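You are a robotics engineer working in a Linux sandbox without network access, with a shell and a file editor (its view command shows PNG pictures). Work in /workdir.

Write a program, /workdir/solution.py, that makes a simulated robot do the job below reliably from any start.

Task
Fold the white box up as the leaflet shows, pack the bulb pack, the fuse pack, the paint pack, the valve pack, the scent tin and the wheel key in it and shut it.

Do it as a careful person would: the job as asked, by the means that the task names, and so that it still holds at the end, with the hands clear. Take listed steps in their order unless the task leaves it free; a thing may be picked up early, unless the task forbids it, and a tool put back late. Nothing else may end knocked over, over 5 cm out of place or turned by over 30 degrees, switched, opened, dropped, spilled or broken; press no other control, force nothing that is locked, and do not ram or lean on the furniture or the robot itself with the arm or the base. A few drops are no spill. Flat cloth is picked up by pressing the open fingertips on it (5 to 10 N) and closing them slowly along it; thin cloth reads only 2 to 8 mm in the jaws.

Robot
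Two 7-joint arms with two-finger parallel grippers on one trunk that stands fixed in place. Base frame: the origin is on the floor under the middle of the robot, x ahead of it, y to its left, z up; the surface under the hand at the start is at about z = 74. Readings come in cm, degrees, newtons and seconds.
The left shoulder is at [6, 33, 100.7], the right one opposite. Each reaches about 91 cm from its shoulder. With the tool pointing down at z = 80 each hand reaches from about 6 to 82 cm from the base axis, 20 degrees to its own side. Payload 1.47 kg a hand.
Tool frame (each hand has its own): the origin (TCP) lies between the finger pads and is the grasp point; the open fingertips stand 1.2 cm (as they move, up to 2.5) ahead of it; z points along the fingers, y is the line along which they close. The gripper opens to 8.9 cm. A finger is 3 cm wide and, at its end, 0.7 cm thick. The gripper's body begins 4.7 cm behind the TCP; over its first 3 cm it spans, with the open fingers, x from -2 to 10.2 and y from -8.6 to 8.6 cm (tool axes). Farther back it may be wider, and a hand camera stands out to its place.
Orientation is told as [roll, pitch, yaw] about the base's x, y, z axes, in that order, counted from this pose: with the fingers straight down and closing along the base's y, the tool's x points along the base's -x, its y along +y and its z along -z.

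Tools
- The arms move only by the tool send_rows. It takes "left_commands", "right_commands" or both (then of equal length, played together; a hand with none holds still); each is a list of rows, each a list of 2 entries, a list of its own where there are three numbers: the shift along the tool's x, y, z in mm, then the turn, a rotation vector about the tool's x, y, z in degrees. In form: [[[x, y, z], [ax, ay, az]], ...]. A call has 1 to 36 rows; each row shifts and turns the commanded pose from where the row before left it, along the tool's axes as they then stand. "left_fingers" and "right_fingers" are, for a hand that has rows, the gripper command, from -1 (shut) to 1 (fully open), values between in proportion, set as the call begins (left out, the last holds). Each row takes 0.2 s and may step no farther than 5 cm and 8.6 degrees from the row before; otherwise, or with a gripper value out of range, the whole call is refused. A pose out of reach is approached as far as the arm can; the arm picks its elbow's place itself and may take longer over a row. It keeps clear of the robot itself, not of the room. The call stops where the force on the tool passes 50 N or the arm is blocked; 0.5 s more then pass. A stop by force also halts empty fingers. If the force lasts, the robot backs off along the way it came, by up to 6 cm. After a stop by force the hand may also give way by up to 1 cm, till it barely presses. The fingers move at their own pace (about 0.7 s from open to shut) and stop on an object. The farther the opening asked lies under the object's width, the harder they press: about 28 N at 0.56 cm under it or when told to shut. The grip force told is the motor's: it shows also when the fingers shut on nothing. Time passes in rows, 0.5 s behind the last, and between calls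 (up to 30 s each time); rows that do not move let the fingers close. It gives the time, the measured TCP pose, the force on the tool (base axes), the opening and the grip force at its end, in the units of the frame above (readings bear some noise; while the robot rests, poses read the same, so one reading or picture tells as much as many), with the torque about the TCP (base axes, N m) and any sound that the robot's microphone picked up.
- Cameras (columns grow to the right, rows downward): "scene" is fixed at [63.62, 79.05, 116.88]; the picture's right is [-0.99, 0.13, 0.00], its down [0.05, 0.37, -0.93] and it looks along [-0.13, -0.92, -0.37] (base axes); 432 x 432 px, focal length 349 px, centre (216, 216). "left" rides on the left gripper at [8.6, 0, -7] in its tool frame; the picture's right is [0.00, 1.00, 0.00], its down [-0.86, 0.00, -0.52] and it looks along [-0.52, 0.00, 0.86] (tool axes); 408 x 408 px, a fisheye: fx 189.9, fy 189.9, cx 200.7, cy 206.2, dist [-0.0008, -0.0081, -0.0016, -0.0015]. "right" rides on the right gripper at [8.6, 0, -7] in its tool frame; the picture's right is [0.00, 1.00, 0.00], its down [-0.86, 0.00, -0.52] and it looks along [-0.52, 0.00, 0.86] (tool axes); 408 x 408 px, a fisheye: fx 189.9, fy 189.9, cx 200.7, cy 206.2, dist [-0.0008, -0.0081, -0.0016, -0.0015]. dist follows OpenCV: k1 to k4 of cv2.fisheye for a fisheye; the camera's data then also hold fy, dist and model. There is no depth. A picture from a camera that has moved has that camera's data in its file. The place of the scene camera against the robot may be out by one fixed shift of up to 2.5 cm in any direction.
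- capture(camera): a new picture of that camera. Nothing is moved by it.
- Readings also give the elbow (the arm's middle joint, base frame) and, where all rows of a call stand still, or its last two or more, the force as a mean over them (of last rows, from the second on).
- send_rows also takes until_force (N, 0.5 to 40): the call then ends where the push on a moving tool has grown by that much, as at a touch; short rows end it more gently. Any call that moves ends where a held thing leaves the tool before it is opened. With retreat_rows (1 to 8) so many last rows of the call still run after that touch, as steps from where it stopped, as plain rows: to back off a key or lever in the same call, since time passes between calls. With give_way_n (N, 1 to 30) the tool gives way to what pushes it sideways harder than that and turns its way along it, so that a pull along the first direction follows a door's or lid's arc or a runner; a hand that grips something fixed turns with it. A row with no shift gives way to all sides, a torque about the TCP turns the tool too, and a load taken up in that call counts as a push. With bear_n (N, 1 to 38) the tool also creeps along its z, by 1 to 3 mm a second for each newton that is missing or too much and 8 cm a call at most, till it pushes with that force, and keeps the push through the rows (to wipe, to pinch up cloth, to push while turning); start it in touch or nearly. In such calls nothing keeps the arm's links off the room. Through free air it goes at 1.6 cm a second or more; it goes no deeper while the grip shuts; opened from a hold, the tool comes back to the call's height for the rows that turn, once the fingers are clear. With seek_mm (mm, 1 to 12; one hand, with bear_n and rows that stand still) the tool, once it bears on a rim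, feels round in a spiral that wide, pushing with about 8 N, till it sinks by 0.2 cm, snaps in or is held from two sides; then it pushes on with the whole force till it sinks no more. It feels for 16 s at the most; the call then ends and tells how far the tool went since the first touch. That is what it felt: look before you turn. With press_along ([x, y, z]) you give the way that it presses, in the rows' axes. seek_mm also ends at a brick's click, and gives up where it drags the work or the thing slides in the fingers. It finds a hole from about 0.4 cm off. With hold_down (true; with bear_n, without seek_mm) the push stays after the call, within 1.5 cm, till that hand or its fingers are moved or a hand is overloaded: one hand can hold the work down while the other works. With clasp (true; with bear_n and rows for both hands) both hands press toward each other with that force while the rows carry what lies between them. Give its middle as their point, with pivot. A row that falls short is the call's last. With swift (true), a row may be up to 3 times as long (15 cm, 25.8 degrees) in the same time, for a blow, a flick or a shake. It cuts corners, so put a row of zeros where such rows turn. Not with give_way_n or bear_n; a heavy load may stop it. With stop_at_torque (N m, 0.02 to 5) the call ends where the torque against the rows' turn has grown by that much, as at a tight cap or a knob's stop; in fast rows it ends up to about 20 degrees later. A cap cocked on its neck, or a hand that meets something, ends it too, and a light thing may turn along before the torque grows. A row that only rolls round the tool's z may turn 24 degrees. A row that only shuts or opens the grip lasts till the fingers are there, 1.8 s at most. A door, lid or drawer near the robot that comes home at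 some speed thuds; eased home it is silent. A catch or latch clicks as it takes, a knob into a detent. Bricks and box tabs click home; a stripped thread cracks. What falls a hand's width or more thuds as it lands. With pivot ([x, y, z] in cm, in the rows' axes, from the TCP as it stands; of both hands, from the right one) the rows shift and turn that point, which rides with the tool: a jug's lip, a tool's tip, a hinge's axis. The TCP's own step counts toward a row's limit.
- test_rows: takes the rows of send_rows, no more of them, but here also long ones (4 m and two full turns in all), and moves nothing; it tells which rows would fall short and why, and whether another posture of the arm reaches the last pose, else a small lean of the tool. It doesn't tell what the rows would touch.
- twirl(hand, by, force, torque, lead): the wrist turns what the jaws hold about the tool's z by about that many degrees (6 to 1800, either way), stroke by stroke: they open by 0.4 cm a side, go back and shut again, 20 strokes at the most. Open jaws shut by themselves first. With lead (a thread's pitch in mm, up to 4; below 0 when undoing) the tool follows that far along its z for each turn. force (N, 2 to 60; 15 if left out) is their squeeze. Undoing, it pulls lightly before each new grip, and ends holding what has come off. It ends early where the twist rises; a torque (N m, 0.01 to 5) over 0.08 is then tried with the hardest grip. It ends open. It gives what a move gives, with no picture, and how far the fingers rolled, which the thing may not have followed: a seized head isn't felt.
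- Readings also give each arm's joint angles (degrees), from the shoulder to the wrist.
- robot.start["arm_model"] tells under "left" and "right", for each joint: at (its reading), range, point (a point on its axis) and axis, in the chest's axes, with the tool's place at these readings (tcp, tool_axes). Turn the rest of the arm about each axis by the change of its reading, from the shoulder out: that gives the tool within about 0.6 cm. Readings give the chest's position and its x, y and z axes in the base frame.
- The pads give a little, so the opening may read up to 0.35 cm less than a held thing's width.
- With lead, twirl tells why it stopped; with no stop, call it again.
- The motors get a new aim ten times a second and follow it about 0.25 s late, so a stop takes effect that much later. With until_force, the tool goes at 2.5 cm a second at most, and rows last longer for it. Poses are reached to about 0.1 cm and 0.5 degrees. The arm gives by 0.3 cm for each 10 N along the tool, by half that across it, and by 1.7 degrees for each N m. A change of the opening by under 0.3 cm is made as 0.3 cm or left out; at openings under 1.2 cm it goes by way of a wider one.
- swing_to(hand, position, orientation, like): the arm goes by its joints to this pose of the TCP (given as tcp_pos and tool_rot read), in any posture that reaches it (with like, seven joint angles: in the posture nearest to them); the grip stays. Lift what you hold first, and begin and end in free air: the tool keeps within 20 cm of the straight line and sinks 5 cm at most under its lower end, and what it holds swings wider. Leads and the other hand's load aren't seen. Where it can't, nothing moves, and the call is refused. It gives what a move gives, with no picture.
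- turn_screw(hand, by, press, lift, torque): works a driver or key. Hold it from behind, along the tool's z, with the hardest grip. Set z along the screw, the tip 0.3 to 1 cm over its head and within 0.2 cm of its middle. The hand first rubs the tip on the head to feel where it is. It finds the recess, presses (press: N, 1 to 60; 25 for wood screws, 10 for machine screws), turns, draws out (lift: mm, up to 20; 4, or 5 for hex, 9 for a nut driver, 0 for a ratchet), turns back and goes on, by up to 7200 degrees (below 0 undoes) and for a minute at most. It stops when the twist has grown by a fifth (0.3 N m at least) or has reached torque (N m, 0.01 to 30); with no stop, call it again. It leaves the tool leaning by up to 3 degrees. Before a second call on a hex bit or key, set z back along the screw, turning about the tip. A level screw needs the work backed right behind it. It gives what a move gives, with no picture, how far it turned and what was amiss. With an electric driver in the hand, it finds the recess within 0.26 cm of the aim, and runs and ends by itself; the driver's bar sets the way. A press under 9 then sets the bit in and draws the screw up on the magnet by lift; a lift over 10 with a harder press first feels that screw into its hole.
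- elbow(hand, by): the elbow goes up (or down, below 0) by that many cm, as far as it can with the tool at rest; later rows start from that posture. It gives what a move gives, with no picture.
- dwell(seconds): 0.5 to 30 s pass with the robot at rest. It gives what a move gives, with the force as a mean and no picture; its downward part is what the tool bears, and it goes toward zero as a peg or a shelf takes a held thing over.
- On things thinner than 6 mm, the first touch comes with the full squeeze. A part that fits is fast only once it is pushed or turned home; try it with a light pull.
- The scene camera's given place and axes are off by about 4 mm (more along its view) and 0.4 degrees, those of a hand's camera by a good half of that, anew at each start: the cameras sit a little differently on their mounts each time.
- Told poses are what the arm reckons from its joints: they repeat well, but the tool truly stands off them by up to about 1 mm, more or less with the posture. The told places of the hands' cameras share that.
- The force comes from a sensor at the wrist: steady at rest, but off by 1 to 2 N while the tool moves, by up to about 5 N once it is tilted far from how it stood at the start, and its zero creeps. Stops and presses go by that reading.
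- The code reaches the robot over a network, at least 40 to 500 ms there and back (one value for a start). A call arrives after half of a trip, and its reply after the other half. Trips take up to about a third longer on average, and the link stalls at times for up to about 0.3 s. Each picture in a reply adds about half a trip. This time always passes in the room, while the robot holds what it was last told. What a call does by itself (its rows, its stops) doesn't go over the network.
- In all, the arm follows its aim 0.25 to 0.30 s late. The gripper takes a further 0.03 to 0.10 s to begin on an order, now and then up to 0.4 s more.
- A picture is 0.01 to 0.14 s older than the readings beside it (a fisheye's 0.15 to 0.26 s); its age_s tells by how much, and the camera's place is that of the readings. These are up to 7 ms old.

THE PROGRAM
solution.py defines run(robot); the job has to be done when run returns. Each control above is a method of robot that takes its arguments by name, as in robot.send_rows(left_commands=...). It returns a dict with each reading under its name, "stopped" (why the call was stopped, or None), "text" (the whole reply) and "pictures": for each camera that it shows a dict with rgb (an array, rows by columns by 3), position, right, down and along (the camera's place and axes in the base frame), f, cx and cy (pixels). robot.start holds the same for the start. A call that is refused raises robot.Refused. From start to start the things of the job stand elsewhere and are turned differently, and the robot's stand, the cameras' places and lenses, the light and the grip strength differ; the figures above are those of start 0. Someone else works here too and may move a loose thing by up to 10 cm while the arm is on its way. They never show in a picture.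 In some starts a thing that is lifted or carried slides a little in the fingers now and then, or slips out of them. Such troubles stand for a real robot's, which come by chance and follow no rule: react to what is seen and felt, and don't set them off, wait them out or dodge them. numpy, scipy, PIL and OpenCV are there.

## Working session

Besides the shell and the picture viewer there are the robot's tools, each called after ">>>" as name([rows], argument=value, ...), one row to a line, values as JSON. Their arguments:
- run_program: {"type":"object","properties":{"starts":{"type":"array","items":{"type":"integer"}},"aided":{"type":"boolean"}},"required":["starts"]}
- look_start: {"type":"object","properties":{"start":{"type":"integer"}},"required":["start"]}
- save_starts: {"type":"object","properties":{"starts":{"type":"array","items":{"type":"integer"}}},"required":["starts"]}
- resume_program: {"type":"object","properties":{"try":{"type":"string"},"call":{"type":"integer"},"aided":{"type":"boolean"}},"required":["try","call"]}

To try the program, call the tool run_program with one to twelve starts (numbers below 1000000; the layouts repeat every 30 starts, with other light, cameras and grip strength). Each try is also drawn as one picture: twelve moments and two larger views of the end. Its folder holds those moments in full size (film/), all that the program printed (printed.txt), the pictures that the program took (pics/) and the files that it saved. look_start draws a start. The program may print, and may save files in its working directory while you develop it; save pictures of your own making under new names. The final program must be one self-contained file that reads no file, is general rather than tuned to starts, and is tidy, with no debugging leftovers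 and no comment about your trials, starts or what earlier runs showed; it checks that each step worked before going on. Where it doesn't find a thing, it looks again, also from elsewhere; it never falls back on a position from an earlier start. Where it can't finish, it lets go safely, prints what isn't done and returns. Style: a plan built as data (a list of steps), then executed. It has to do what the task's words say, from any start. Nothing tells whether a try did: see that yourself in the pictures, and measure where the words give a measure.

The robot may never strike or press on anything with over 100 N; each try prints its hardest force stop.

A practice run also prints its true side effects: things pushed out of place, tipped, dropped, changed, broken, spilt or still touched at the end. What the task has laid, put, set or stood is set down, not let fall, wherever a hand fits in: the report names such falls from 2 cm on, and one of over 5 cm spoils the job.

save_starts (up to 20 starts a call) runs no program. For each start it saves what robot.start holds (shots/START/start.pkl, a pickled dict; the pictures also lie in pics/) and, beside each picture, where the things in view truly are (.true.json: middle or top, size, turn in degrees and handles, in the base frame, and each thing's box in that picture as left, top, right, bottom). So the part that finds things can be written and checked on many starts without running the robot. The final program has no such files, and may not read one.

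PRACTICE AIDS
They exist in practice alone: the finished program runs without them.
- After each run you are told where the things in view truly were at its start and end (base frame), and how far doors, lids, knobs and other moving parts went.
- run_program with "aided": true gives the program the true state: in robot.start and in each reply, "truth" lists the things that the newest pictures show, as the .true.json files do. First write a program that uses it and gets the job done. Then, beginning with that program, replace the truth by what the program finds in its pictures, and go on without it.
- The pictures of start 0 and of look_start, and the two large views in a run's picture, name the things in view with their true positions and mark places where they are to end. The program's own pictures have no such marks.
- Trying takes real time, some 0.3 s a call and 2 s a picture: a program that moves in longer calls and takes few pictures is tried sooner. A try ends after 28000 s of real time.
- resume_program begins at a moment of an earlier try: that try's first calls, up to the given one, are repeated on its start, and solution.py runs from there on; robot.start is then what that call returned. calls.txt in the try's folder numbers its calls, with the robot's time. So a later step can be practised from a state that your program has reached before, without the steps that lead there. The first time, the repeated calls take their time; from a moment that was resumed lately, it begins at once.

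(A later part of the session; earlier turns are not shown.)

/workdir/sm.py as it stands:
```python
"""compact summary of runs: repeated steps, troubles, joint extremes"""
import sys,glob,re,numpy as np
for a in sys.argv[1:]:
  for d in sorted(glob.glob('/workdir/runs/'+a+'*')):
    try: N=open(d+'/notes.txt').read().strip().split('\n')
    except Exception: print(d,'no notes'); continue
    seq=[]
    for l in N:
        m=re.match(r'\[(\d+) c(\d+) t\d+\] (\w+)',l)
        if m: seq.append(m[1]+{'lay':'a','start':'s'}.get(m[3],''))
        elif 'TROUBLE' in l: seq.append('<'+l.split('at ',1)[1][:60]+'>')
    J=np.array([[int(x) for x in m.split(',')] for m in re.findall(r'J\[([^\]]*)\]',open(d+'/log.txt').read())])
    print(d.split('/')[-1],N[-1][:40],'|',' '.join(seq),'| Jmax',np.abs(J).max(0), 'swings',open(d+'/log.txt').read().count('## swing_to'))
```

>>> run_program(starts=[41,42,43,45,46,47,48,50,51,52,53,54], aided=true)

```text
start 41: the program ran to its end; ended at 1135 s after 563 calls; force stops 0; side effects: none; picture: runs/068_start41/film.png
truly, at the start (base frame, cm): white box middle [60.2, -0.9, 74.1], turned 6.0 degrees; bulb pack middle [51.4, -27.2, 75.7], turned 108.0 degrees; white box inside top [60.1, -0.7, 74.3], turned 6.0 degrees; fuse pack middle [63.1, -29.7, 75.0], turned 114.0 degrees; paint pack middle [60.0, -39.5, 75.3], turned -68.0 degrees; valve pack middle [80.9, 16.1, 75.1], turned -5.0 degrees; scent tin middle [55.6, 43.9, 75.3], turned 16.0 degrees; wheel key middle [62.5, 33.3, 75.8], turned 139.0 degrees; white box lid middle [58.0, 19.6, 74.1], turned to 0.0 degrees (shut 90.0, open 0.0); white box lid flap middle [56.9, 29.2, 74.1], turned to 0.0 degrees (shut 90.0, open 0.0); white box right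 lid wing middle [69.4, 21.2, 74.1], turned to 0.0 degrees (shut 90.0, open 0.0); white box inner wall middle [61.9, -16.8, 74.1], turned to -0.0 degrees (shut 90.0, open 0.0); white box back wall middle [59.0, 9.6, 74.1], turned to -0.0 degrees (shut 90.0, open 0.0); white box wall top middle [61.6, -14.1, 74.1], turned to -0.0 degrees (shut 90.0, open 0.0); white box left lid wing middle [46.4, 18.7, 74.1], turned to 0.0 degrees (shut 90.0, open 0.0); white box right back ear middle [71.5, 10.9, 74.1], turned to 0.0 degrees (shut 90.0, open 0.0)
truly, at the end (base frame, cm): white box inside top [52.8, -8.8, 74.3], turned 0.0 degrees; white box wall top middle [52.8, -16.8, 79.0], turned to 89.1 degrees (shut 90.0, open 0.0); white box front wall middle [52.8, -17.2, 76.6], turned to 89.4 degrees (shut 90.0, open 0.0); white box inner wall middle [52.8, -16.4, 76.6], turned to 90.0 degrees (shut 90.0, open 0.0); white box lid flap middle [52.8, -16.0, 76.4], turned to 85.0 degrees (shut 90.0, open 0.0); white box lid middle [52.8, -8.3, 78.6], turned to 94.7 degrees (shut 90.0, open 0.0); white box left lid wing middle [43.1, -8.5, 76.8], turned to 89.3 degrees (shut 90.0, open 0.0); white box left side middle [42.6, -9.0, 76.6], turned to 89.6 degrees (shut 90.0, open 0.0); white box right lid wing middle [62.5, -8.5, 76.8], turned to 90.6 degrees (shut 90.0, open 0.0); white box right side middle [63.0, -9.0, 76.6], turned to 89.6 degrees (shut 90.0, open 0.0); white box back wall middle [52.8, -0.7, 76.6], turned to 87.5 degrees (shut 90.0, open 0.0)
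truly, parts that move: white box lid turns from 90 (shut) to 0 (open) degrees: 0 at the start, -1.5 to 94.7 on the way, 94.7 at the end; white box lid flap turns from 90 (shut) to 0 (open) degrees: 0 at the start, 0 to 103.8 on the way, 85 at the end; white box right lid wing turns from 90 (shut) to 0 (open) degrees: 0 at the start, 0 to 152.2 on the way, 90.6 at the end; white box inner wall turns from 90 (shut) to 0 (open) degrees: -0 at the start, -0 to 108.7 on the way, 90 at the end; white box back wall turns from 90 (shut) to 0 (open) degrees: -0 at the start, -0.4 to 90.5 on the way, 87.5 at the end; white box wall top turns from 90 (shut) to 0 (open) degrees: -0 at the start, -0 to 99.4 on the way, 89.1 at the end; white box left lid wing turns from 90 (shut) to 0 (open) degrees: 0 at the start, 0 to 149.7 on the way, 89.3 at the end; white box right back ear turns from 90 (shut) to 0 (open) degrees: 0 at the start, -10.6 to 140.3 on the way, 90.5 at the end
ALL DONE t=1135 troubles 0

start 42: the program ran to its end; ended at 1222 s after 535 calls; force stops 0; side effects: none; picture: runs/068_start42/film.png
truly, at the start (base frame, cm): white box middle [54.6, -20.2, 74.1], turned -1.0 degrees; bulb pack middle [68.9, -48.5, 75.7], turned 161.0 degrees; white box inside top [54.6, -20.0, 74.3], turned -1.0 degrees; fuse pack middle [39.7, -35.8, 75.0], turned -21.0 degrees; paint pack middle [50.3, -49.8, 75.3], turned -133.0 degrees; valve pack middle [57.1, 32.7, 75.1], turned -6.0 degrees; scent tin middle [47.6, 25.5, 75.3], turned -92.0 degrees; wheel key middle [73.0, 25.9, 75.8], turned 160.0 degrees; white box left lid wing middle [43.5, 1.0, 74.1], turned to 0.0 degrees (shut 90.0, open 0.0); white box lid flap middle [55.2, 10.0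, 74.1], turned to 0.0 degrees (shut 90.0, open 0.0); white box lid middle [55.0, 0.4, 74.1], turned to 0.0 degrees (shut 90.0, open 0.0); white box left back ear middle [42.3, -9.4, 74.1], turned to 0.0 degrees (shut 90.0, open 0.0); white box back wall middle [54.8, -9.6, 74.1], turned to -0.0 degrees (shut 90.0, open 0.0)
truly, at the end (base frame, cm): white box inside top [47.8, -8.8, 74.3], turned 0.0 degrees; white box wall top middle [47.8, -16.9, 79.0], turned to 89.3 degrees (shut 90.0, open 0.0); white box front wall middle [47.8, -17.2, 76.6], turned to 89.4 degrees (shut 90.0, open 0.0); white box inner wall middle [47.8, -16.5, 76.6], turned to 89.9 degrees (shut 90.0, open 0.0); white box lid flap middle [47.8, -16.0, 76.4], turned to 85.7 degrees (shut 90.0, open 0.0); white box lid middle [47.8, -8.3, 78.6], turned to 94.1 degrees (shut 90.0, open 0.0); white box left side middle [37.6, -9.0, 76.6], turned to 89.5 degrees (shut 90.0, open 0.0); white box right lid wing middle [57.4, -8.5, 76.8], turned to 92.6 degrees (shut 90.0, open 0.0); white box right side middle [58.0, -9.0, 76.6], turned to 89.5 degrees (shut 90.0, open 0.0); white box back wall middle [47.8, -0.8, 76.6], turned to 88.1 degrees (shut 90.0, open 0.0)
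truly, parts that move: white box left lid wing turns from 90 (shut) to 0 (open) degrees: 0 at the start, 0 to 150.3 on the way, 89.8 at the end; white box lid flap turns from 90 (shut) to 0 (open) degrees: 0 at the start, 0 to 106.7 on the way, 85.7 at the end; white box lid turns from 90 (shut) to 0 (open) degrees: 0 at the start, -1.6 to 94.1 on the way, 94.1 at the end; white box left back ear turns from 90 (shut) to 0 (open) degrees: 0 at the start, -9.2 to 141.9 on the way, 89.4 at the end; white box back wall turns from 90 (shut) to 0 (open) degrees: -0 at the start, -0.1 to 90.5 on the way, 88.1 at the end; white box right lid wing turns from 90 (shut) to 0 (open) degrees: 0 at the start, 0 to 154.9 on the way, 92.6 at the end; white box left side turns from 90 (shut) to 0 (open) degrees: 0 at the start, 0 to 138.7 on the way, 89.5 at the end; white box left front ear turns from 90 (shut) to 0 (open) degrees: -0 at the start, -9.2 to 137.6 on the way, 89.6 at the end
ALL DONE t=1222 troubles 0

start 43: the program ran to its end; ended at 1219 s after 526 calls; force stops 0; side effects: none; picture: runs/068_start43/film.png
truly, at the start (base frame, cm): white box middle [55.5, 11.2, 74.1], turned 176.0 degrees; bulb pack middle [71.2, -18.9, 75.7], turned 177.0 degrees; white box inside top [55.5, 11.0, 74.3], turned 176.0 degrees; fuse pack middle [83.4, -21.2, 75.0], turned -175.0 degrees; paint pack middle [48.2, -31.2, 75.3], turned -44.0 degrees; valve pack middle [58.7, 35.9, 75.1], turned -88.0 degrees; scent tin middle [72.0, 50.0, 75.3], turned 171.0 degrees; wheel key middle [67.6, 43.7, 75.8], turned 179.0 degrees
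truly, at the end (base frame, cm): white box inside top [47.8, 9.0, 74.3], turned 180.0 degrees; white box wall top middle [47.8, 17.0, 79.0], turned to 88.9 degrees (shut 90.0, open 0.0); white box front wall middle [47.8, 17.4, 76.6], turned to 89.4 degrees (shut 90.0, open 0.0); white box inner wall middle [47.8, 16.6, 76.6], turned to 90.2 degrees (shut 90.0, open 0.0); white box lid flap middle [47.8, 16.2, 76.3], turned to 84.8 degrees (shut 90.0, open 0.0); white box lid middle [47.8, 8.5, 78.6], turned to 94.9 degrees (shut 90.0, open 0.0); white box right side middle [37.7, 9.2, 76.6], turned to 89.6 degrees (shut 90.0, open 0.0); white box left lid wing middle [57.4, 8.7, 76.8], turned to 93.4 degrees (shut 90.0, open 0.0); white box left side middle [58.0, 9.2, 76.6], turned to 89.6 degrees (shut 90.0, open 0.0); white box back wall middle [47.8, 0.9, 76.6], turned to 87.6 degrees (shut 90.0, open 0.0)
truly, parts that move: white box right front ear turns from 90 (shut) to 0 (open) degrees: -0 at the start, -8.9 to 139.4 on the way, 89.6 at the end; white box front wall turns from 90 (shut) to 0 (open) degrees: -0 at the start, -0 to 90.6 on the way, 89.4 at the end; white box right side turns from 90 (shut) to 0 (open) degrees: 0 at the start, 0 to 138.8 on the way, 89.6 at the end; white box wall top turns from 90 (shut) to 0 (open) degrees: -0 at the start, -0 to 98.3 on the way, 88.9 at the end; white box inner wall turns from 90 (shut) to 0 (open) degrees: 0 at the start, 0 to 108.8 on the way, 90.2 at the end; white box right back ear turns from 90 (shut) to 0 (open) degrees: 0 at the start, -8.9 to 145.8 on the way, 89.4 at the end; white box left front ear turns from 90 (shut) to 0 (open) degrees: -0 at the start, -7.8 to 137.5 on the way, 89.6 at the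 end; white box back wall turns from 90 (shut) to 0 (open) degrees: -0 at the start, -1.3 to 90.5 on the way, 87.6 at the end
ALL DONE t=1219 troubles 0

start 45: the program ran to its end; ended at 1162 s after 531 calls; force stops 0; side effects: none; picture: runs/068_start45/film.png
truly, at the start (base frame, cm): white box middle [63.9, 3.3, 74.1], turned 179.0 degrees; bulb pack middle [83.0, -29.4, 75.7], turned -169.0 degrees; white box inside top [63.9, 3.1, 74.3], turned 179.0 degrees; fuse pack middle [51.0, -31.9, 75.0], turned -83.0 degrees; paint pack middle [59.6, -36.9, 75.3], turned -168.0 degrees; valve pack middle [63.5, 40.6, 75.1], turned -142.0 degrees; scent tin middle [72.2, 27.7, 75.3], turned -174.0 degrees; wheel key middle [54.7, 27.9, 75.8], turned -10.0 degrees; white box right lid wing middle [51.9, -17.4, 74.1], turned to 0.0 degrees (shut 90.0, open 0.0); white box right back ear middle [51.1, -7.0, 74.1], turned to 0.0 degrees (shut 90.0, open 0.0); white box lid middle [63.5, -17.3, 74.1], turned to 0.0 degrees (shut 90.0, open 0.0); white box right side middle [51.3, 3.5, 74.1], turned to 0.0 degrees (shut 90.0, open 0.0); white box back wall middle [63.7, -7.3, 74.1], turned to -0.0 degrees (shut 90.0, open 0.0); white box lid flap middle [63.3, -26.9, 74.1], turned to 0.0 degrees (shut 90.0, open 0.0); white box right front ear middle [51.5, 14.3, 74.1], turned to -0.0 degrees (shut 90.0, open 0.0); white box left lid wing middle [75.0, -17.8, 74.1], turned to 0.0 degrees (shut 90.0, open 0.0)
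truly, at the end (base frame, cm): white box inside top [52.8, 9.0, 74.3], turned -180.0 degrees; white box wall top middle [52.8, 17.0, 79.0], turned to 88.2 degrees (shut 90.0, open 0.0); white box front wall middle [52.8, 17.3, 76.6], turned to 89.4 degrees (shut 90.0, open 0.0); white box inner wall middle [52.8, 16.6, 76.6], turned to 91.0 degrees (shut 90.0, open 0.0); white box lid flap middle [52.8, 16.2, 76.4], turned to 86.8 degrees (shut 90.0, open 0.0); white box lid middle [52.8, 8.6, 78.7], turned to 93.2 degrees (shut 90.0, open 0.0); white box right side middle [42.6, 9.1, 76.6], turned to 89.5 degrees (shut 90.0, open 0.0); white box left lid wing middle [62.5, 8.8, 76.8], turned to 90.8 degrees (shut 90.0, open 0.0); white box left side middle [63.0, 9.2, 76.6], turned to 89.5 degrees (shut 90.0, open 0.0); white box back wall middle [52.8, 0.9, 76.6], turned to 89.0 degrees (shut 90.0, open 0.0)
truly, parts that move: white box right lid wing turns from 90 (shut) to 0 (open) degrees: 0 at the start, 0 to 149.6 on the way, 89.3 at the end; white box right back ear turns from 90 (shut) to 0 (open) degrees: 0 at the start, -10.7 to 139.2 on the way, 89.5 at the end; white box lid turns from 90 (shut) to 0 (open) degrees: 0 at the start, -1.7 to 93.2 on the way, 93.2 at the end; white box right side turns from 90 (shut) to 0 (open) degrees: 0 at the start, 0 to 139.6 on the way, 89.5 at the end; white box back wall turns from 90 (shut) to 0 (open) degrees: -0 at the start, -0 to 90.5 on the way, 89 at the end; white box lid flap turns from 90 (shut) to 0 (open) degrees: 0 at the start, 0 to 106.3 on the way, 86.8 at the end; white box right front ear turns from 90 (shut) to 0 (open) degrees: -0 at the start, -10.7 to 139 on the way, 89.6 at the end; white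 box left lid wing turns from 90 (shut) to 0 (open) degrees: 0 at the start, 0 to 152 on the way, 90.8 at the end
ALL DONE t=1162 troubles 0

start 46: the program ran to its end; ended at 1443 s after 609 calls; force stops 0; side effects: none; picture: runs/068_start46/film.png
truly, at the start (base frame, cm): white box middle [58.8, -12.9, 74.1], turned 12.0 degrees; bulb pack middle [63.2, -35.1, 75.7], turned 16.0 degrees; white box inside top [58.7, -12.7, 74.3], turned 12.0 degrees; fuse pack middle [74.3, -44.7, 75.0], turned 177.0 degrees; paint pack middle [56.5, -44.4, 75.3], turned 34.0 degrees; valve pack middle [87.4, 27.3, 75.1], turned -169.0 degrees; scent tin middle [49.2, 30.4, 75.3], turned 9.0 degrees; wheel key middle [50.4, 23.0, 75.8], turned 88.0 degrees; white box left front ear middle [48.6, -25.9, 74.1], turned to -0.0 degrees (shut 90.0, open 0.0); white box inner wall middle [62.0, -28.6, 74.1], turned to -0.0 degrees (shut 90.0, open 0.0); white box left side middle [46.5, -15.4, 74.1], turned to 0.0 degrees (shut 90.0, open 0.0); white box wall top middle [61.4, -25.9, 74.1], turned to -0.0 degrees (shut 90.0, open 0.0); white box front wall middle [60.9, -23.3, 74.1], turned to -0.0 degrees (shut 90.0, open 0.0); white box left lid wing middle [43.3, 5.3, 74.1], turned to 0.0 degrees (shut 90.0, open 0.0); white box lid flap middle [52.7, 16.7, 74.1], turned to 0.0 degrees (shut 90.0, open 0.0); white box lid middle [54.6, 7.3, 74.1], turned to 0.0 degrees (shut 90.0, open 0.0)
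truly, at the end (base frame, cm): white box inside top [52.9, -8.4, 74.3], turned 1.0 degrees; white box wall top middle [53.0, -16.4, 79.0], turned to 88.8 degrees (shut 90.0, open 0.0); white box front wall middle [53.1, -16.7, 76.6], turned to 89.4 degrees (shut 90.0, open 0.0); white box inner wall middle [53.0, -16.0, 76.6], turned to 90.4 degrees (shut 90.0, open 0.0); white box lid flap middle [53.0, -15.6, 76.3], turned to 84.9 degrees (shut 90.0, open 0.0); white box lid middle [52.9, -7.8, 78.6], turned to 94.8 degrees (shut 90.0, open 0.0); white box left side middle [42.8, -8.7, 76.6], turned to 89.6 degrees (shut 90.0, open 0.0); white box right lid wing middle [62.6, -7.9, 76.8], turned to 91.6 degrees (shut 90.0, open 0.0); white box right side middle [63.1, -8.4, 76.6], turned to 89.6 degrees (shut 90.0, open 0.0); white box back wall middle [52.8, -0.3, 76.6], turned to 87.7 degrees (shut 90.0, open 0.0)
truly, parts that move: white box left front ear turns from 90 (shut) to 0 (open) degrees: -0 at the start, -7.1 to 141.5 on the way, 89.6 at the end; white box inner wall turns from 90 (shut) to 0 (open) degrees: -0 at the start, -0 to 109.1 on the way, 90.4 at the end; white box left side turns from 90 (shut) to 0 (open) degrees: 0 at the start, 0 to 137.9 on the way, 89.6 at the end; white box wall top turns from 90 (shut) to 0 (open) degrees: -0 at the start, -0 to 98.3 on the way, 88.8 at the end; white box front wall turns from 90 (shut) to 0 (open) degrees: -0 at the start, -0 to 90.6 on the way, 89.4 at the end; white box left lid wing turns from 90 (shut) to 0 (open) degrees: 0 at the start, 0 to 149.8 on the way, 89.5 at the end; white box lid flap turns from 90 (shut) to 0 (open) degrees: 0 at the start, 0 to 103.5 on the way, 84.9 at the end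; white box lid turns from 90 (shut) to 0 (open) degrees: 0 at the start, -1.4 to 94.8 on the way, 94.8 at the end
ALL DONE t=1443 troubles 2

start 47: the program ran to its end; ended at 1367 s after 599 calls; force stops 0; side effects: none; picture: runs/068_start47/film.png
truly, at the start (base frame, cm): white box middle [57.1, -9.1, 74.1], turned 31.0 degrees; bulb pack middle [53.9, -38.1, 75.7], turned -122.0 degrees; white box inside top [57.0, -9.0, 74.3], turned 31.0 degrees; fuse pack middle [45.3, -31.7, 75.0], turned 96.0 degrees; paint pack middle [69.3, -34.8, 75.3], turned -9.0 degrees; valve pack middle [56.6, 30.2, 75.1], turned -1.0 degrees; scent tin middle [40.8, 29.9, 75.3], turned -3.0 degrees; wheel key middle [66.6, 34.1, 75.8], turned 120.0 degrees; white box lid flap middle [41.7, 16.9, 74.1], turned to 0.0 degrees (shut 90.0, open 0.0); white box lid middle [46.6, 8.6, 74.1], turned to -0.0 degrees (shut 90.0, open 0.0); white box right lid wing middle [56.4, 14.8, 74.1], turned to 0.0 degrees (shut 90.0, open 0.0); white box left lid wing middle [36.5, 3.0, 74.1], turned to 0.0 degrees (shut 90.0, open 0.0); white box left side middle [46.3, -15.5, 74.1], turned to 0.0 degrees (shut 90.0, open 0.0); white box back wall middle [51.7, 0.0, 74.1], turned to -0.0 degrees (shut 90.0, open 0.0); white box left front ear middle [51.8, -24.8, 74.1], turned to -0.0 degrees (shut 90.0, open 0.0); white box left back ear middle [41.0, -6.5, 74.1], turned to 0.0 degrees (shut 90.0, open 0.0)
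truly, at the end (base frame, cm): white box inside top [47.9, -9.2, 74.3], turned -1.0 degrees; white box wall top middle [47.7, -17.2, 79.0], turned to 88.6 degrees (shut 90.0, open 0.0); white box front wall middle [47.7, -17.5, 76.6], turned to 89.4 degrees (shut 90.0, open 0.0); white box inner wall middle [47.7, -16.8, 76.6], turned to 90.5 degrees (shut 90.0, open 0.0); white box lid flap middle [47.7, -16.4, 76.3], turned to 86.8 degrees (shut 90.0, open 0.0); white box lid middle [47.9, -8.8, 78.6], turned to 93.3 degrees (shut 90.0, open 0.0); white box left lid wing middle [38.1, -8.8, 76.8], turned to 89.6 degrees (shut 90.0, open 0.0); white box left side middle [37.7, -9.2, 76.6], turned to 89.5 degrees (shut 90.0, open 0.0); white box right lid wing middle [57.6, -9.1, 76.8], turned to 89.9 degrees (shut 90.0, open 0.0); white box right side middle [58.0, -9.5, 76.6], turned to 89.5 degrees (shut 90.0, open 0.0); white box back wall middle [48.0, -1.1, 76.6], turned to 89.2 degrees (shut 90.0, open 0.0)
truly, parts that move: white box lid flap turns from 90 (shut) to 0 (open) degrees: 0 at the start, 0 to 107.3 on the way, 86.8 at the end; white box lid turns from 90 (shut) to 0 (open) degrees: -0 at the start, -1.5 to 93.3 on the way, 93.3 at the end; white box right lid wing turns from 90 (shut) to 0 (open) degrees: 0 at the start, 0 to 151.2 on the way, 89.9 at the end; white box left lid wing turns from 90 (shut) to 0 (open) degrees: 0 at the start, 0 to 150.2 on the way, 89.6 at the end; white box left side turns from 90 (shut) to 0 (open) degrees: 0 at the start, 0 to 138 on the way, 89.5 at the end; white box back wall turns from 90 (shut) to 0 (open) degrees: -0 at the start, -1.6 to 90.5 on the way, 89.2 at the end; white box left front ear turns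 from 90 (shut) to 0 (open) degrees: -0 at the start, -7.2 to 139.9 on the way, 89.6 at the end; white box left back ear turns from 90 (shut) to 0 (open) degrees: 0 at the start, -7.1 to 142.8 on the way, 89.5 at the end
ALL DONE t=1367 troubles 0

start 48: the program ran to its end; ended at 1190 s after 521 calls; force stops 0; side effects: none; picture: runs/068_start48/film.png
truly, at the start (base frame, cm): white box middle [54.1, -3.3, 74.1], turned 14.0 degrees; bulb pack middle [74.9, -47.7, 75.7], turned 57.0 degrees; white box inside top [54.0, -3.1, 74.3], turned 14.0 degrees; fuse pack middle [66.7, -36.7, 75.0], turned -55.0 degrees; paint pack middle [55.4, -43.6, 75.3], turned -116.0 degrees; valve pack middle [65.3, 32.9, 75.1], turned -101.0 degrees; scent tin middle [47.1, 43.2, 75.3], turned 88.0 degrees; wheel key middle [66.5, 24.9, 75.8], turned -158.0 degrees; white box lid middle [49.0, 16.7, 74.1], turned to 0.0 degrees (shut 90.0, open 0.0); white box left lid wing middle [37.7, 14.2, 74.1], turned to 0.0 degrees (shut 90.0, open 0.0); white box back wall middle [51.5, 7.0, 74.1], turned to -0.0 degrees (shut 90.0, open 0.0); white box left back ear middle [39.3, 3.8, 74.1], turned to 0.0 degrees (shut 90.0, open 0.0); white box left front ear middle [44.6, -16.8, 74.1], turned to -0.0 degrees (shut 90.0, open 0.0); white box lid flap middle [46.6, 26.0, 74.1], turned to 0.0 degrees (shut 90.0, open 0.0); white box right lid wing middle [60.1, 19.9, 74.1], turned to 0.0 degrees (shut 90.0, open 0.0); white box left side middle [41.9, -6.4, 74.1], turned to 0.0 degrees (shut 90.0, open 0.0)
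truly, at the end (base frame, cm): white box inside top [47.8, -8.8, 74.3], turned 0.0 degrees; white box wall top middle [47.8, -16.9, 79.0], turned to 89.6 degrees (shut 90.0, open 0.0); white box front wall middle [47.8, -17.2, 76.6], turned to 89.4 degrees (shut 90.0, open 0.0); white box inner wall middle [47.8, -16.5, 76.6], turned to 89.6 degrees (shut 90.0, open 0.0); white box lid flap middle [47.8, -16.0, 76.3], turned to 84.7 degrees (shut 90.0, open 0.0); white box lid middle [47.8, -8.3, 78.6], turned to 94.9 degrees (shut 90.0, open 0.0); white box left side middle [37.6, -9.0, 76.6], turned to 89.7 degrees (shut 90.0, open 0.0); white box right side middle [58.0, -9.1, 76.6], turned to 89.7 degrees (shut 90.0, open 0.0); white box back wall middle [47.9, -0.8, 76.6], turned to 87.5 degrees (shut 90.0, open 0.0)
truly, parts that move: white box lid turns from 90 (shut) to 0 (open) degrees: 0 at the start, -1.6 to 94.9 on the way, 94.9 at the end; white box left lid wing turns from 90 (shut) to 0 (open) degrees: 0 at the start, 0 to 150 on the way, 89.4 at the end; white box back wall turns from 90 (shut) to 0 (open) degrees: -0 at the start, -0 to 90.5 on the way, 87.5 at the end; white box left back ear turns from 90 (shut) to 0 (open) degrees: 0 at the start, -6.6 to 144 on the way, 89.5 at the end; white box left front ear turns from 90 (shut) to 0 (open) degrees: -0 at the start, -6.6 to 139.5 on the way, 89.6 at the end; white box lid flap turns from 90 (shut) to 0 (open) degrees: 0 at the start, 0 to 104.9 on the way, 84.7 at the end; white box right lid wing turns from 90 (shut) to 0 (open) degrees: 0 at the start, 0 to 154.7 on the way, 92.3 at the end; white box left side turns from 90 (shut) to 0 (open) degrees: 0 at the start, 0 to 137.7 on the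 way, 89.7 at the end
ALL DONE t=1190 troubles 1

start 50: the program ran to its end; ended at 1162 s after 550 calls; force stops 0; side effects: none; picture: runs/068_start50/film.png
truly, at the start (base frame, cm): white box middle [55.2, 11.7, 74.1], turned 166.0 degrees; bulb pack middle [75.0, -25.7, 75.7], turned -14.0 degrees; white box inside top [55.1, 11.5, 74.3], turned 166.0 degrees; fuse pack middle [57.4, -32.2, 75.0], turned -117.0 degrees; paint pack middle [71.1, -14.0, 75.3], turned -140.0 degrees; valve pack middle [54.5, 45.8, 75.1], turned 66.0 degrees; scent tin middle [71.7, 43.4, 75.3], turned 128.0 degrees; wheel key middle [69.4, 33.8, 75.8], turned -59.0 degrees
truly, at the end (base frame, cm): white box inside top [47.9, 9.3, 74.3], turned -179.0 degrees; white box wall top middle [47.8, 17.3, 79.0], turned to 88.9 degrees (shut 90.0, open 0.0); white box front wall middle [47.8, 17.7, 76.6], turned to 89.4 degrees (shut 90.0, open 0.0); white box inner wall middle [47.8, 17.0, 76.6], turned to 90.3 degrees (shut 90.0, open 0.0); white box lid flap middle [47.8, 16.5, 76.4], turned to 84.9 degrees (shut 90.0, open 0.0); white box lid middle [47.9, 8.8, 78.6], turned to 94.7 degrees (shut 90.0, open 0.0); white box right side middle [37.7, 9.4, 76.6], turned to 89.6 degrees (shut 90.0, open 0.0); white box left lid wing middle [57.5, 9.1, 76.8], turned to 92.4 degrees (shut 90.0, open 0.0); white box left side middle [58.0, 9.6, 76.6], turned to 89.6 degrees (shut 90.0, open 0.0); white box back wall middle [48.0, 1.2, 76.6], turned to 87.5 degrees (shut 90.0, open 0.0)
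truly, parts that move: white box right front ear turns from 90 (shut) to 0 (open) degrees: -0 at the start, -9 to 139.2 on the way, 89.6 at the end; white box right side turns from 90 (shut) to 0 (open) degrees: 0 at the start, 0 to 138.8 on the way, 89.6 at the end; white box front wall turns from 90 (shut) to 0 (open) degrees: -0 at the start, -0 to 90.6 on the way, 89.4 at the end; white box wall top turns from 90 (shut) to 0 (open) degrees: -0 at the start, -0 to 97.9 on the way, 88.9 at the end; white box inner wall turns from 90 (shut) to 0 (open) degrees: 0 at the start, 0 to 109.2 on the way, 90.3 at the end; white box right back ear turns from 90 (shut) to 0 (open) degrees: 0 at the start, -9 to 142.8 on the way, 89.4 at the end; white box back wall turns from 90 (shut) to 0 (open) degrees: -0 at the start, -0.4 to 90.5 on the way, 87.5 at the end; white box left front ear turns from 90 (shut) to 0 (open) degrees: -0 at the start, -10.6 to 139.4 on the way, 89.6 at the end
ALL DONE t=1162 troubles 1

start 51: the program ran to its end; ended at 1215 s after 576 calls; force stops 0; side effects: none; picture: runs/068_start51/film.png
truly, at the start (base frame, cm): white box middle [58.2, 7.8, 74.1], turned -177.0 degrees; bulb pack middle [87.6, -29.9, 75.7], turned -153.0 degrees; white box inside top [58.2, 7.6, 74.3], turned -177.0 degrees; fuse pack middle [82.4, -38.7, 75.0], turned 5.0 degrees; paint pack middle [53.5, -39.8, 75.3], turned 16.0 degrees; valve pack middle [57.7, 40.5, 75.1], turned -100.0 degrees; scent tin middle [79.9, 24.2, 75.3], turned 177.0 degrees; wheel key middle [48.1, 30.6, 75.8], turned 41.0 degrees; white box right front ear middle [45.0, 17.8, 74.1], turned to -0.0 degrees (shut 90.0, open 0.0); white box right side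 middle [45.6, 7.0, 74.1], turned to 0.0 degrees (shut 90.0, open 0.0); white box wall top middle [57.4, 21.1, 74.1], turned to -0.0 degrees (shut 90.0, open 0.0); white box inner wall middle [57.2, 23.8, 74.1], turned to 0.0 degrees (shut 90.0, open 0.0); white box front wall middle [57.6, 18.4, 74.1], turned to -0.0 degrees (shut 90.0, open 0.0); white box right back ear middle [46.3, -3.5, 74.1], turned to 0.0 degrees (shut 90.0, open 0.0); white box left front ear middle [70.1, 19.3, 74.1], turned to -0.0 degrees (shut 90.0, open 0.0); white box back wall middle [58.8, -2.8, 74.1], turned to -0.0 degrees (shut 90.0, open 0.0)
truly, at the end (base frame, cm): white box inside top [52.9, 8.8, 74.3], turned 180.0 degrees; white box wall top middle [53.0, 16.8, 79.0], turned to 90.1 degrees (shut 90.0, open 0.0); white box front wall middle [53.0, 17.2, 76.6], turned to 89.4 degrees (shut 90.0, open 0.0); white box inner wall middle [53.0, 16.5, 76.6], turned to 89.1 degrees (shut 90.0, open 0.0); white box lid flap middle [53.0, 16.0, 76.4], turned to 84.9 degrees (shut 90.0, open 0.0); white box lid middle [52.9, 8.3, 78.6], turned to 94.7 degrees (shut 90.0, open 0.0); white box right lid wing middle [43.2, 8.6, 76.8], turned to 89.4 degrees (shut 90.0, open 0.0); white box right side middle [42.7, 9.1, 76.6], turned to 89.6 degrees (shut 90.0, open 0.0); white box left lid wing middle [62.5, 8.4, 76.8], turned to 92.0 degrees (shut 90.0, open 0.0); white box left side middle [63.1, 8.9, 76.6], turned to 89.6 degrees (shut 90.0, open 0.0); white box back wall middle [52.8, 0.7, 76.6], turned to 87.5 degrees (shut 90.0, open 0.0)
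truly, parts that move: white box right front ear turns from 90 (shut) to 0 (open) degrees: -0 at the start, -8.5 to 141.6 on the way, 89.6 at the end; white box right side turns from 90 (shut) to 0 (open) degrees: 0 at the start, 0 to 138.6 on the way, 89.6 at the end; white box wall top turns from 90 (shut) to 0 (open) degrees: -0 at the start, -0 to 98.5 on the way, 90.1 at the end; white box inner wall turns from 90 (shut) to 0 (open) degrees: 0 at the start, 0 to 109.1 on the way, 89.1 at the end; white box front wall turns from 90 (shut) to 0 (open) degrees: -0 at the start, -0 to 90.9 on the way, 89.4 at the end; white box right back ear turns from 90 (shut) to 0 (open) degrees: 0 at the start, -8.5 to 140.6 on the way, 89.4 at the end; white box left front ear turns from 90 (shut) to 0 (open) degrees: -0 at the start, -10.2 to 139 on the way, 89.6 at the end; white box back wall turns from 90 (shut) to 0 (open) degrees: -0 at the start, -1.5 to 90.5 on the way, 87.5 at the end
ALL DONE t=1215 troubles 1

start 52: the program ran to its end; ended at 1221 s after 572 calls; force stops 0; side effects: none; picture: runs/068_start52/film.png
truly, at the start (base frame, cm): white box middle [61.4, -2.8, 74.1], turned -5.0 degrees; bulb pack middle [50.0, -35.7, 75.7], turned 133.0 degrees; white box inside top [61.5, -2.6, 74.3], turned -5.0 degrees; fuse pack middle [47.1, -24.1, 75.0], turned -69.0 degrees; paint pack middle [57.7, -26.7, 75.3], turned 85.0 degrees; valve pack middle [84.2, 46.6, 75.1], turned 33.0 degrees; scent tin middle [59.0, 45.1, 75.3], turned 20.0 degrees; wheel key middle [46.3, 28.7, 75.8], turned 56.0 degrees; white box left lid wing middle [51.8, 19.1, 74.1], turned to 0.0 degrees (shut 90.0, open 0.0); white box left front ear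 middle [48.0, -12.3, 74.1], turned to -0.0 degrees (shut 90.0, open 0.0); white box left back ear middle [49.9, 8.9, 74.1], turned to 0.0 degrees (shut 90.0, open 0.0); white box inner wall middle [60.0, -18.7, 74.1], turned to -0.0 degrees (shut 90.0, open 0.0); white box wall top middle [60.2, -16.0, 74.1], turned to -0.0 degrees (shut 90.0, open 0.0); white box left side middle [48.9, -1.6, 74.1], turned to 0.0 degrees (shut 90.0, open 0.0); white box front wall middle [60.5, -13.3, 74.1], turned to -0.0 degrees (shut 90.0, open 0.0); white box lid middle [63.3, 17.8, 74.1], turned to 0.0 degrees (shut 90.0, open 0.0)
truly, at the end (base frame, cm): white box inside top [52.7, -8.9, 74.3], turned 0.0 degrees; white box wall top middle [52.7, -17.0, 79.0], turned to 89.0 degrees (shut 90.0, open 0.0); white box front wall middle [52.7, -17.3, 76.6], turned to 89.4 degrees (shut 90.0, open 0.0); white box inner wall middle [52.7, -16.6, 76.6], turned to 90.2 degrees (shut 90.0, open 0.0); white box lid flap middle [52.7, -16.1, 76.4], turned to 85.0 degrees (shut 90.0, open 0.0); white box lid middle [52.7, -8.4, 78.6], turned to 94.7 degrees (shut 90.0, open 0.0); white box left side middle [42.5, -9.1, 76.6], turned to 89.6 degrees (shut 90.0, open 0.0); white box right lid wing middle [62.3, -8.6, 76.8], turned to 92.5 degrees (shut 90.0, open 0.0); white box right side middle [62.9, -9.1, 76.6], turned to 89.6 degrees (shut 90.0, open 0.0); white box back wall middle [52.7, -0.9, 76.6], turned to 87.5 degrees (shut 90.0, open 0.0)
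truly, parts that move: white box left lid wing turns from 90 (shut) to 0 (open) degrees: 0 at the start, 0 to 149.5 on the way, 89.2 at the end; white box left front ear turns from 90 (shut) to 0 (open) degrees: -0 at the start, -3.7 to 138.3 on the way, 89.6 at the end; white box left back ear turns from 90 (shut) to 0 (open) degrees: 0 at the start, -3.7 to 146.1 on the way, 89.5 at the end; white box inner wall turns from 90 (shut) to 0 (open) degrees: -0 at the start, -0 to 109.3 on the way, 90.2 at the end; white box wall top turns from 90 (shut) to 0 (open) degrees: -0 at the start, -0 to 98.1 on the way, 89 at the end; white box left side turns from 90 (shut) to 0 (open) degrees: 0 at the start, 0 to 136.3 on the way, 89.6 at the end; white box front wall turns from 90 (shut) to 0 (open) degrees: -0 at the start, -0 to 90.8 on the way, 89.4 at the end; white box lid turns from 90 (shut) to 0 (open) degrees: 0 at the start, -1.5 to 94.7 on the way, 94.7 at the end
ALL DONE t=1221 troubles 1

start 53: the program ran to its end; ended at 150 s after 72 calls; force stops 0; side effects: none; picture: runs/068_start53/film.png
truly, at the start (base frame, cm): white box middle [63.5, -19.6, 74.1], turned -2.0 degrees; bulb pack middle [59.4, -58.9, 75.7], turned 105.0 degrees; white box inside top [63.5, -19.4, 74.3], turned -2.0 degrees; fuse pack middle [48.7, -43.0, 75.0], turned -45.0 degrees; paint pack middle [45.9, -31.6, 75.3], turned -83.0 degrees; valve pack middle [53.3, 27.1, 75.1], turned -27.0 degrees; scent tin middle [65.2, 19.7, 75.3], turned 155.0 degrees; wheel key middle [72.5, 24.7, 75.8], turned -173.0 degrees; white box left lid wing middle [52.5, 1.7, 74.1], turned to 0.0 degrees (shut 90.0, open 0.0); white box left back ear middle [51.2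, -8.7, 74.1], turned to 0.0 degrees (shut 90.0, open 0.0); white box lid middle [64.0, 1.0, 74.1], turned to 0.0 degrees (shut 90.0, open 0.0); white box lid flap middle [64.3, 10.6, 74.1], turned to 0.0 degrees (shut 90.0, open 0.0); white box back wall middle [63.8, -9.0, 74.1], turned to -0.0 degrees (shut 90.0, open 0.0); white box left side middle [50.9, -19.2, 74.1], turned to 0.0 degrees (shut 90.0, open 0.0); white box left front ear middle [50.6, -30.0, 74.1], turned to -0.0 degrees (shut 90.0, open 0.0); white box right lid wing middle [75.6, 1.0, 74.1], turned to 0.0 degrees (shut 90.0, open 0.0)
truly, at the end (base frame, cm): white box middle [63.5, -19.6, 74.1], turned -2.0 degrees; bulb pack middle [59.4, -58.9, 75.7], turned 105.0 degrees; white box inside top [63.5, -19.4, 74.3], turned -2.0 degrees; fuse pack middle [48.7, -43.0, 75.0], turned -45.0 degrees; paint pack middle [45.9, -31.6, 75.3], turned -83.0 degrees; valve pack middle [53.3, 27.1, 75.1], turned -27.0 degrees; scent tin middle [65.2, 19.7, 75.3], turned 155.0 degrees; wheel key middle [72.5, 24.7, 75.8], turned -173.0 degrees; white box left side middle [50.9, -19.2, 74.1], turned to 0.0 degrees (shut 90.0, open 0.0); white box left front ear middle [50.6, -30.0, 74.1], turned to -0.0 degrees (shut 90.0, open 0.0); white box left back ear middle [51.2, -8.7, 74.1], turned to 0.0 degrees (shut 90.0, open 0.0); white box front wall middle [63.2, -30.2, 74.1], turned to -0.0 degrees (shut 90.0, open 0.0); white box wall top middle [63.1, -32.9, 74.1], turned to -0.0 degrees (shut 90.0, open 0.0); white box left lid wing middle [52.5, 1.7, 74.1], turned to 0.0 degrees (shut 90.0, open 0.0); white box lid flap middle [64.3, 10.6, 74.1], turned to 0.0 degrees (shut 90.0, open 0.0); white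 box inner wall middle [63.0, -35.6, 74.1], turned to 0.0 degrees (shut 90.0, open 0.0)
truly, parts that move: white box left lid wing turns from 90 (shut) to 0 (open) degrees: 0 at the start, 0 to 0 on the way, 0 at the end; white box left back ear turns from 90 (shut) to 0 (open) degrees: 0 at the start, 0 to 0 on the way, 0 at the end; white box lid turns from 90 (shut) to 0 (open) degrees: 0 at the start, 0 to 0 on the way, 0 at the end; white box lid flap turns from 90 (shut) to 0 (open) degrees: 0 at the start, 0 to 0 on the way, 0 at the end; white box back wall turns from 90 (shut) to 0 (open) degrees: -0 at the start, -0 to -0 on the way, -0 at the end; white box left side turns from 90 (shut) to 0 (open) degrees: 0 at the start, 0 to 0 on the way, 0 at the end; white box left front ear turns from 90 (shut) to 0 (open) degrees: -0 at the start, -0 to -0 on the way, -0 at the end; white box right lid wing turns from 90 (shut) to 0 (open) degrees: 0 at the start, 0 to 0 on the way, 0 at the end
FAILED at 0 find the box and the things t=150 troubles 0

start 54: the program ran to its end; ended at 1136 s after 540 calls; force stops 0; side effects: none; picture: runs/068_start54/film.png
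truly, at the start (base frame, cm): white box middle [57.5, -1.0, 74.1], turned -5.0 degrees; bulb pack middle [64.7, -36.9, 75.7], turned -84.0 degrees; white box inside top [57.6, -0.8, 74.3], turned -5.0 degrees; fuse pack middle [79.2, -31.6, 75.0], turned 13.0 degrees; paint pack middle [47.6, -33.4, 75.3], turned 37.0 degrees; valve pack middle [49.6, 39.5, 75.1], turned -144.0 degrees; scent tin middle [67.8, 35.7, 75.3], turned -172.0 degrees; wheel key middle [73.3, 53.2, 75.8], turned -30.0 degrees; white box left back ear middle [45.9, 10.5, 74.1], turned to 0.0 degrees (shut 90.0, open 0.0); white box left lid wing middle [47.7, 20.8, 74.1], turned to 0.0 degrees (shut 90.0, open 0.0); white box left front ear middle [44.2, -10.7, 74.1], turned to -0.0 degrees (shut 90.0, open 0.0); white box left side middle [45.0, 0.0, 74.1], turned to 0.0 degrees (shut 90.0, open 0.0); white box lid middle [59.2, 19.5, 74.1], turned to 0.0 degrees (shut 90.0, open 0.0); white box back wall middle [58.4, 9.5, 74.1], turned to -0.0 degrees (shut 90.0, open 0.0); white box inner wall middle [56.3, -17.0, 74.1], turned to -0.0 degrees (shut 90.0, open 0.0); white box wall top middle [56.5, -14.3, 74.1], turned to -0.0 degrees (shut 90.0, open 0.0)
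truly, at the end (base frame, cm): white box inside top [52.7, -8.9, 74.3], turned 0.0 degrees; white box wall top middle [52.8, -16.9, 79.0], turned to 86.3 degrees (shut 90.0, open 0.0); white box front wall middle [52.8, -17.2, 76.6], turned to 89.4 degrees (shut 90.0, open 0.0); white box inner wall middle [52.8, -16.5, 76.6], turned to 92.9 degrees (shut 90.0, open 0.0); white box lid flap middle [52.8, -16.1, 76.4], turned to 86.3 degrees (shut 90.0, open 0.0); white box lid middle [52.7, -8.4, 78.7], turned to 93.6 degrees (shut 90.0, open 0.0); white box left lid wing middle [43.0, -8.7, 76.8], turned to 89.5 degrees (shut 90.0, open 0.0); white box left side middle [42.6, -9.1, 76.6], turned to 89.5 degrees (shut 90.0, open 0.0); white box right lid wing middle [62.4, -8.6, 76.8], turned to 91.0 degrees (shut 90.0, open 0.0); white box right side middle [62.9, -9.0, 76.6], turned to 89.5 degrees (shut 90.0, open 0.0); white box back wall middle [52.7, -0.8, 76.6], turned to 88.5 degrees (shut 90.0, open 0.0)
truly, parts that move: white box left back ear turns from 90 (shut) to 0 (open) degrees: 0 at the start, -7.6 to 144.9 on the way, 89.5 at the end; white box left lid wing turns from 90 (shut) to 0 (open) degrees: 0 at the start, 0 to 149.9 on the way, 89.5 at the end; white box left front ear turns from 90 (shut) to 0 (open) degrees: -0 at the start, -7.6 to 138.9 on the way, 89.6 at the end; white box left side turns from 90 (shut) to 0 (open) degrees: 0 at the start, 0 to 138.2 on the way, 89.5 at the end; white box lid turns from 90 (shut) to 0 (open) degrees: 0 at the start, -1.5 to 93.6 on the way, 93.6 at the end; white box back wall turns from 90 (shut) to 0 (open) degrees: -0 at the start, -1.6 to 90.5 on the way, 88.5 at the end; white box inner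 wall turns from 90 (shut) to 0 (open) degrees: -0 at the start, -0 to 109.2 on the way, 92.9 at the end; white box wall top turns from 90 (shut) to 0 (open) degrees: -0 at the start, -0 to 98 on the way, 86.3 at the end
ALL DONE t=1136 troubles 0
```

```bash
cd /workdir; python sm.py 068
```

```text
068_start41 ALL DONE | 0 1 2a 2a 2 3s 3 4 5 6 7 8a 8 9 10 11a 11s 11 12 13 14s 14 15 16 17 18 19 20 21 22 | Jmax [ 71  65  86 173 115  91 164] swings 14
068_start42 ALL DONE | 0 1 2a 2 3s 3 4 5 6 7a 7 8a 8 9 10 11s 11 12 13 14a 14s 14 15 16 17 18 19 20 21 22 | Jmax [146  54 124 178 112  87 156] swings 14
068_start43 ALL DONE | 0 1 2a 2a 2 3s 3 4 5 6 7 8a 8 9 10 11s 11 12 13 14s 14 15 16 17 18 19 20 21 22 | Jmax [105  65 117 178 112  90 159] swings 17
068_start45 ALL DONE | 0 1 2a 2a 2 3s 3 4 5 6 7 8a 8 9 10 11s 11 12 13 14s 14 15 16 17 18 19 20 21 22 | Jmax [ 86  66  61 175 117  82 164] swings 13
068_start46 ALL DONE | 0 1 2a 2a 2 3s 3 4 5 6 7 8a 8 9 10 11s 11 12 13 14a 14s 14 15 <427: the place for a thing is not free> 16 16 17 18 <503: a thing slipped out of the fingers> 19 19 20 21 22 | Jmax [ 79  67  54 175 120  83 164] swings 15
068_start47 ALL DONE | 0 1 2a 2a 2 3a 3s 3 4 5 6 7 8a 8 9 10 11s 11 12 13 14a 14s 14 15 16 17 18 19 20 21 22 22 | Jmax [106  52 116 179 112  89 158] swings 18
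068_start48 ALL DONE | 0 2a 2a 2 3s 3 4 5 6 7 8a 8 9 10 11s 11 12 13 14a 14s 14 15 16 17 18 <426: the valve pack is not in the grip> 19 19 20 21 22 | Jmax [106  63 117 177 110  87 157] swings 15
068_start50 ALL DONE | 0 1 2a 2a 2 3s 3 4 5 6 7 8a 8 9 10 11s 11 12 13 14s 14 15 16 17 18 19 <442: the scent tin is not in the grip> 20 20 21 22 22 | Jmax [107  59 117 181 113  90 159] swings 17
068_start51 ALL DONE | 0 1 2a 2 3s 3 4 5 6 7a 7 8a 8 9 10 11s 11 12 13 14s 14 15 <393: the bulb pack is not where it was> 16 16 17 18 19 20 21 22 | Jmax [ 80  67  50 174 120  86 165] swings 14
068_start52 ALL DONE | 0 1 2a 2 3s 3 4 5 6 7a 7 8 9 10 11a 11s 11 12 13 14s 14 15 16 17 18 <480: a thing slipped out of the fingers> 19 19 20 21 22 | Jmax [ 82  67 115 175 115  83 165] swings 12
068_start53 FAILED at 0 find the box and the things | 0 0 0 0 | Jmax [ 75  41  58 139  26  89 144] swings 6
068_start54 ALL DONE | 0 1 2a 2 3a 3s 3 4 5 6 7 8a 8 9 10 11s 11 12 13 14a 14s 14 15 16 17 18 19 20 21 22 | Jmax [ 86  61  59 175 118  83 164] swings 11
```

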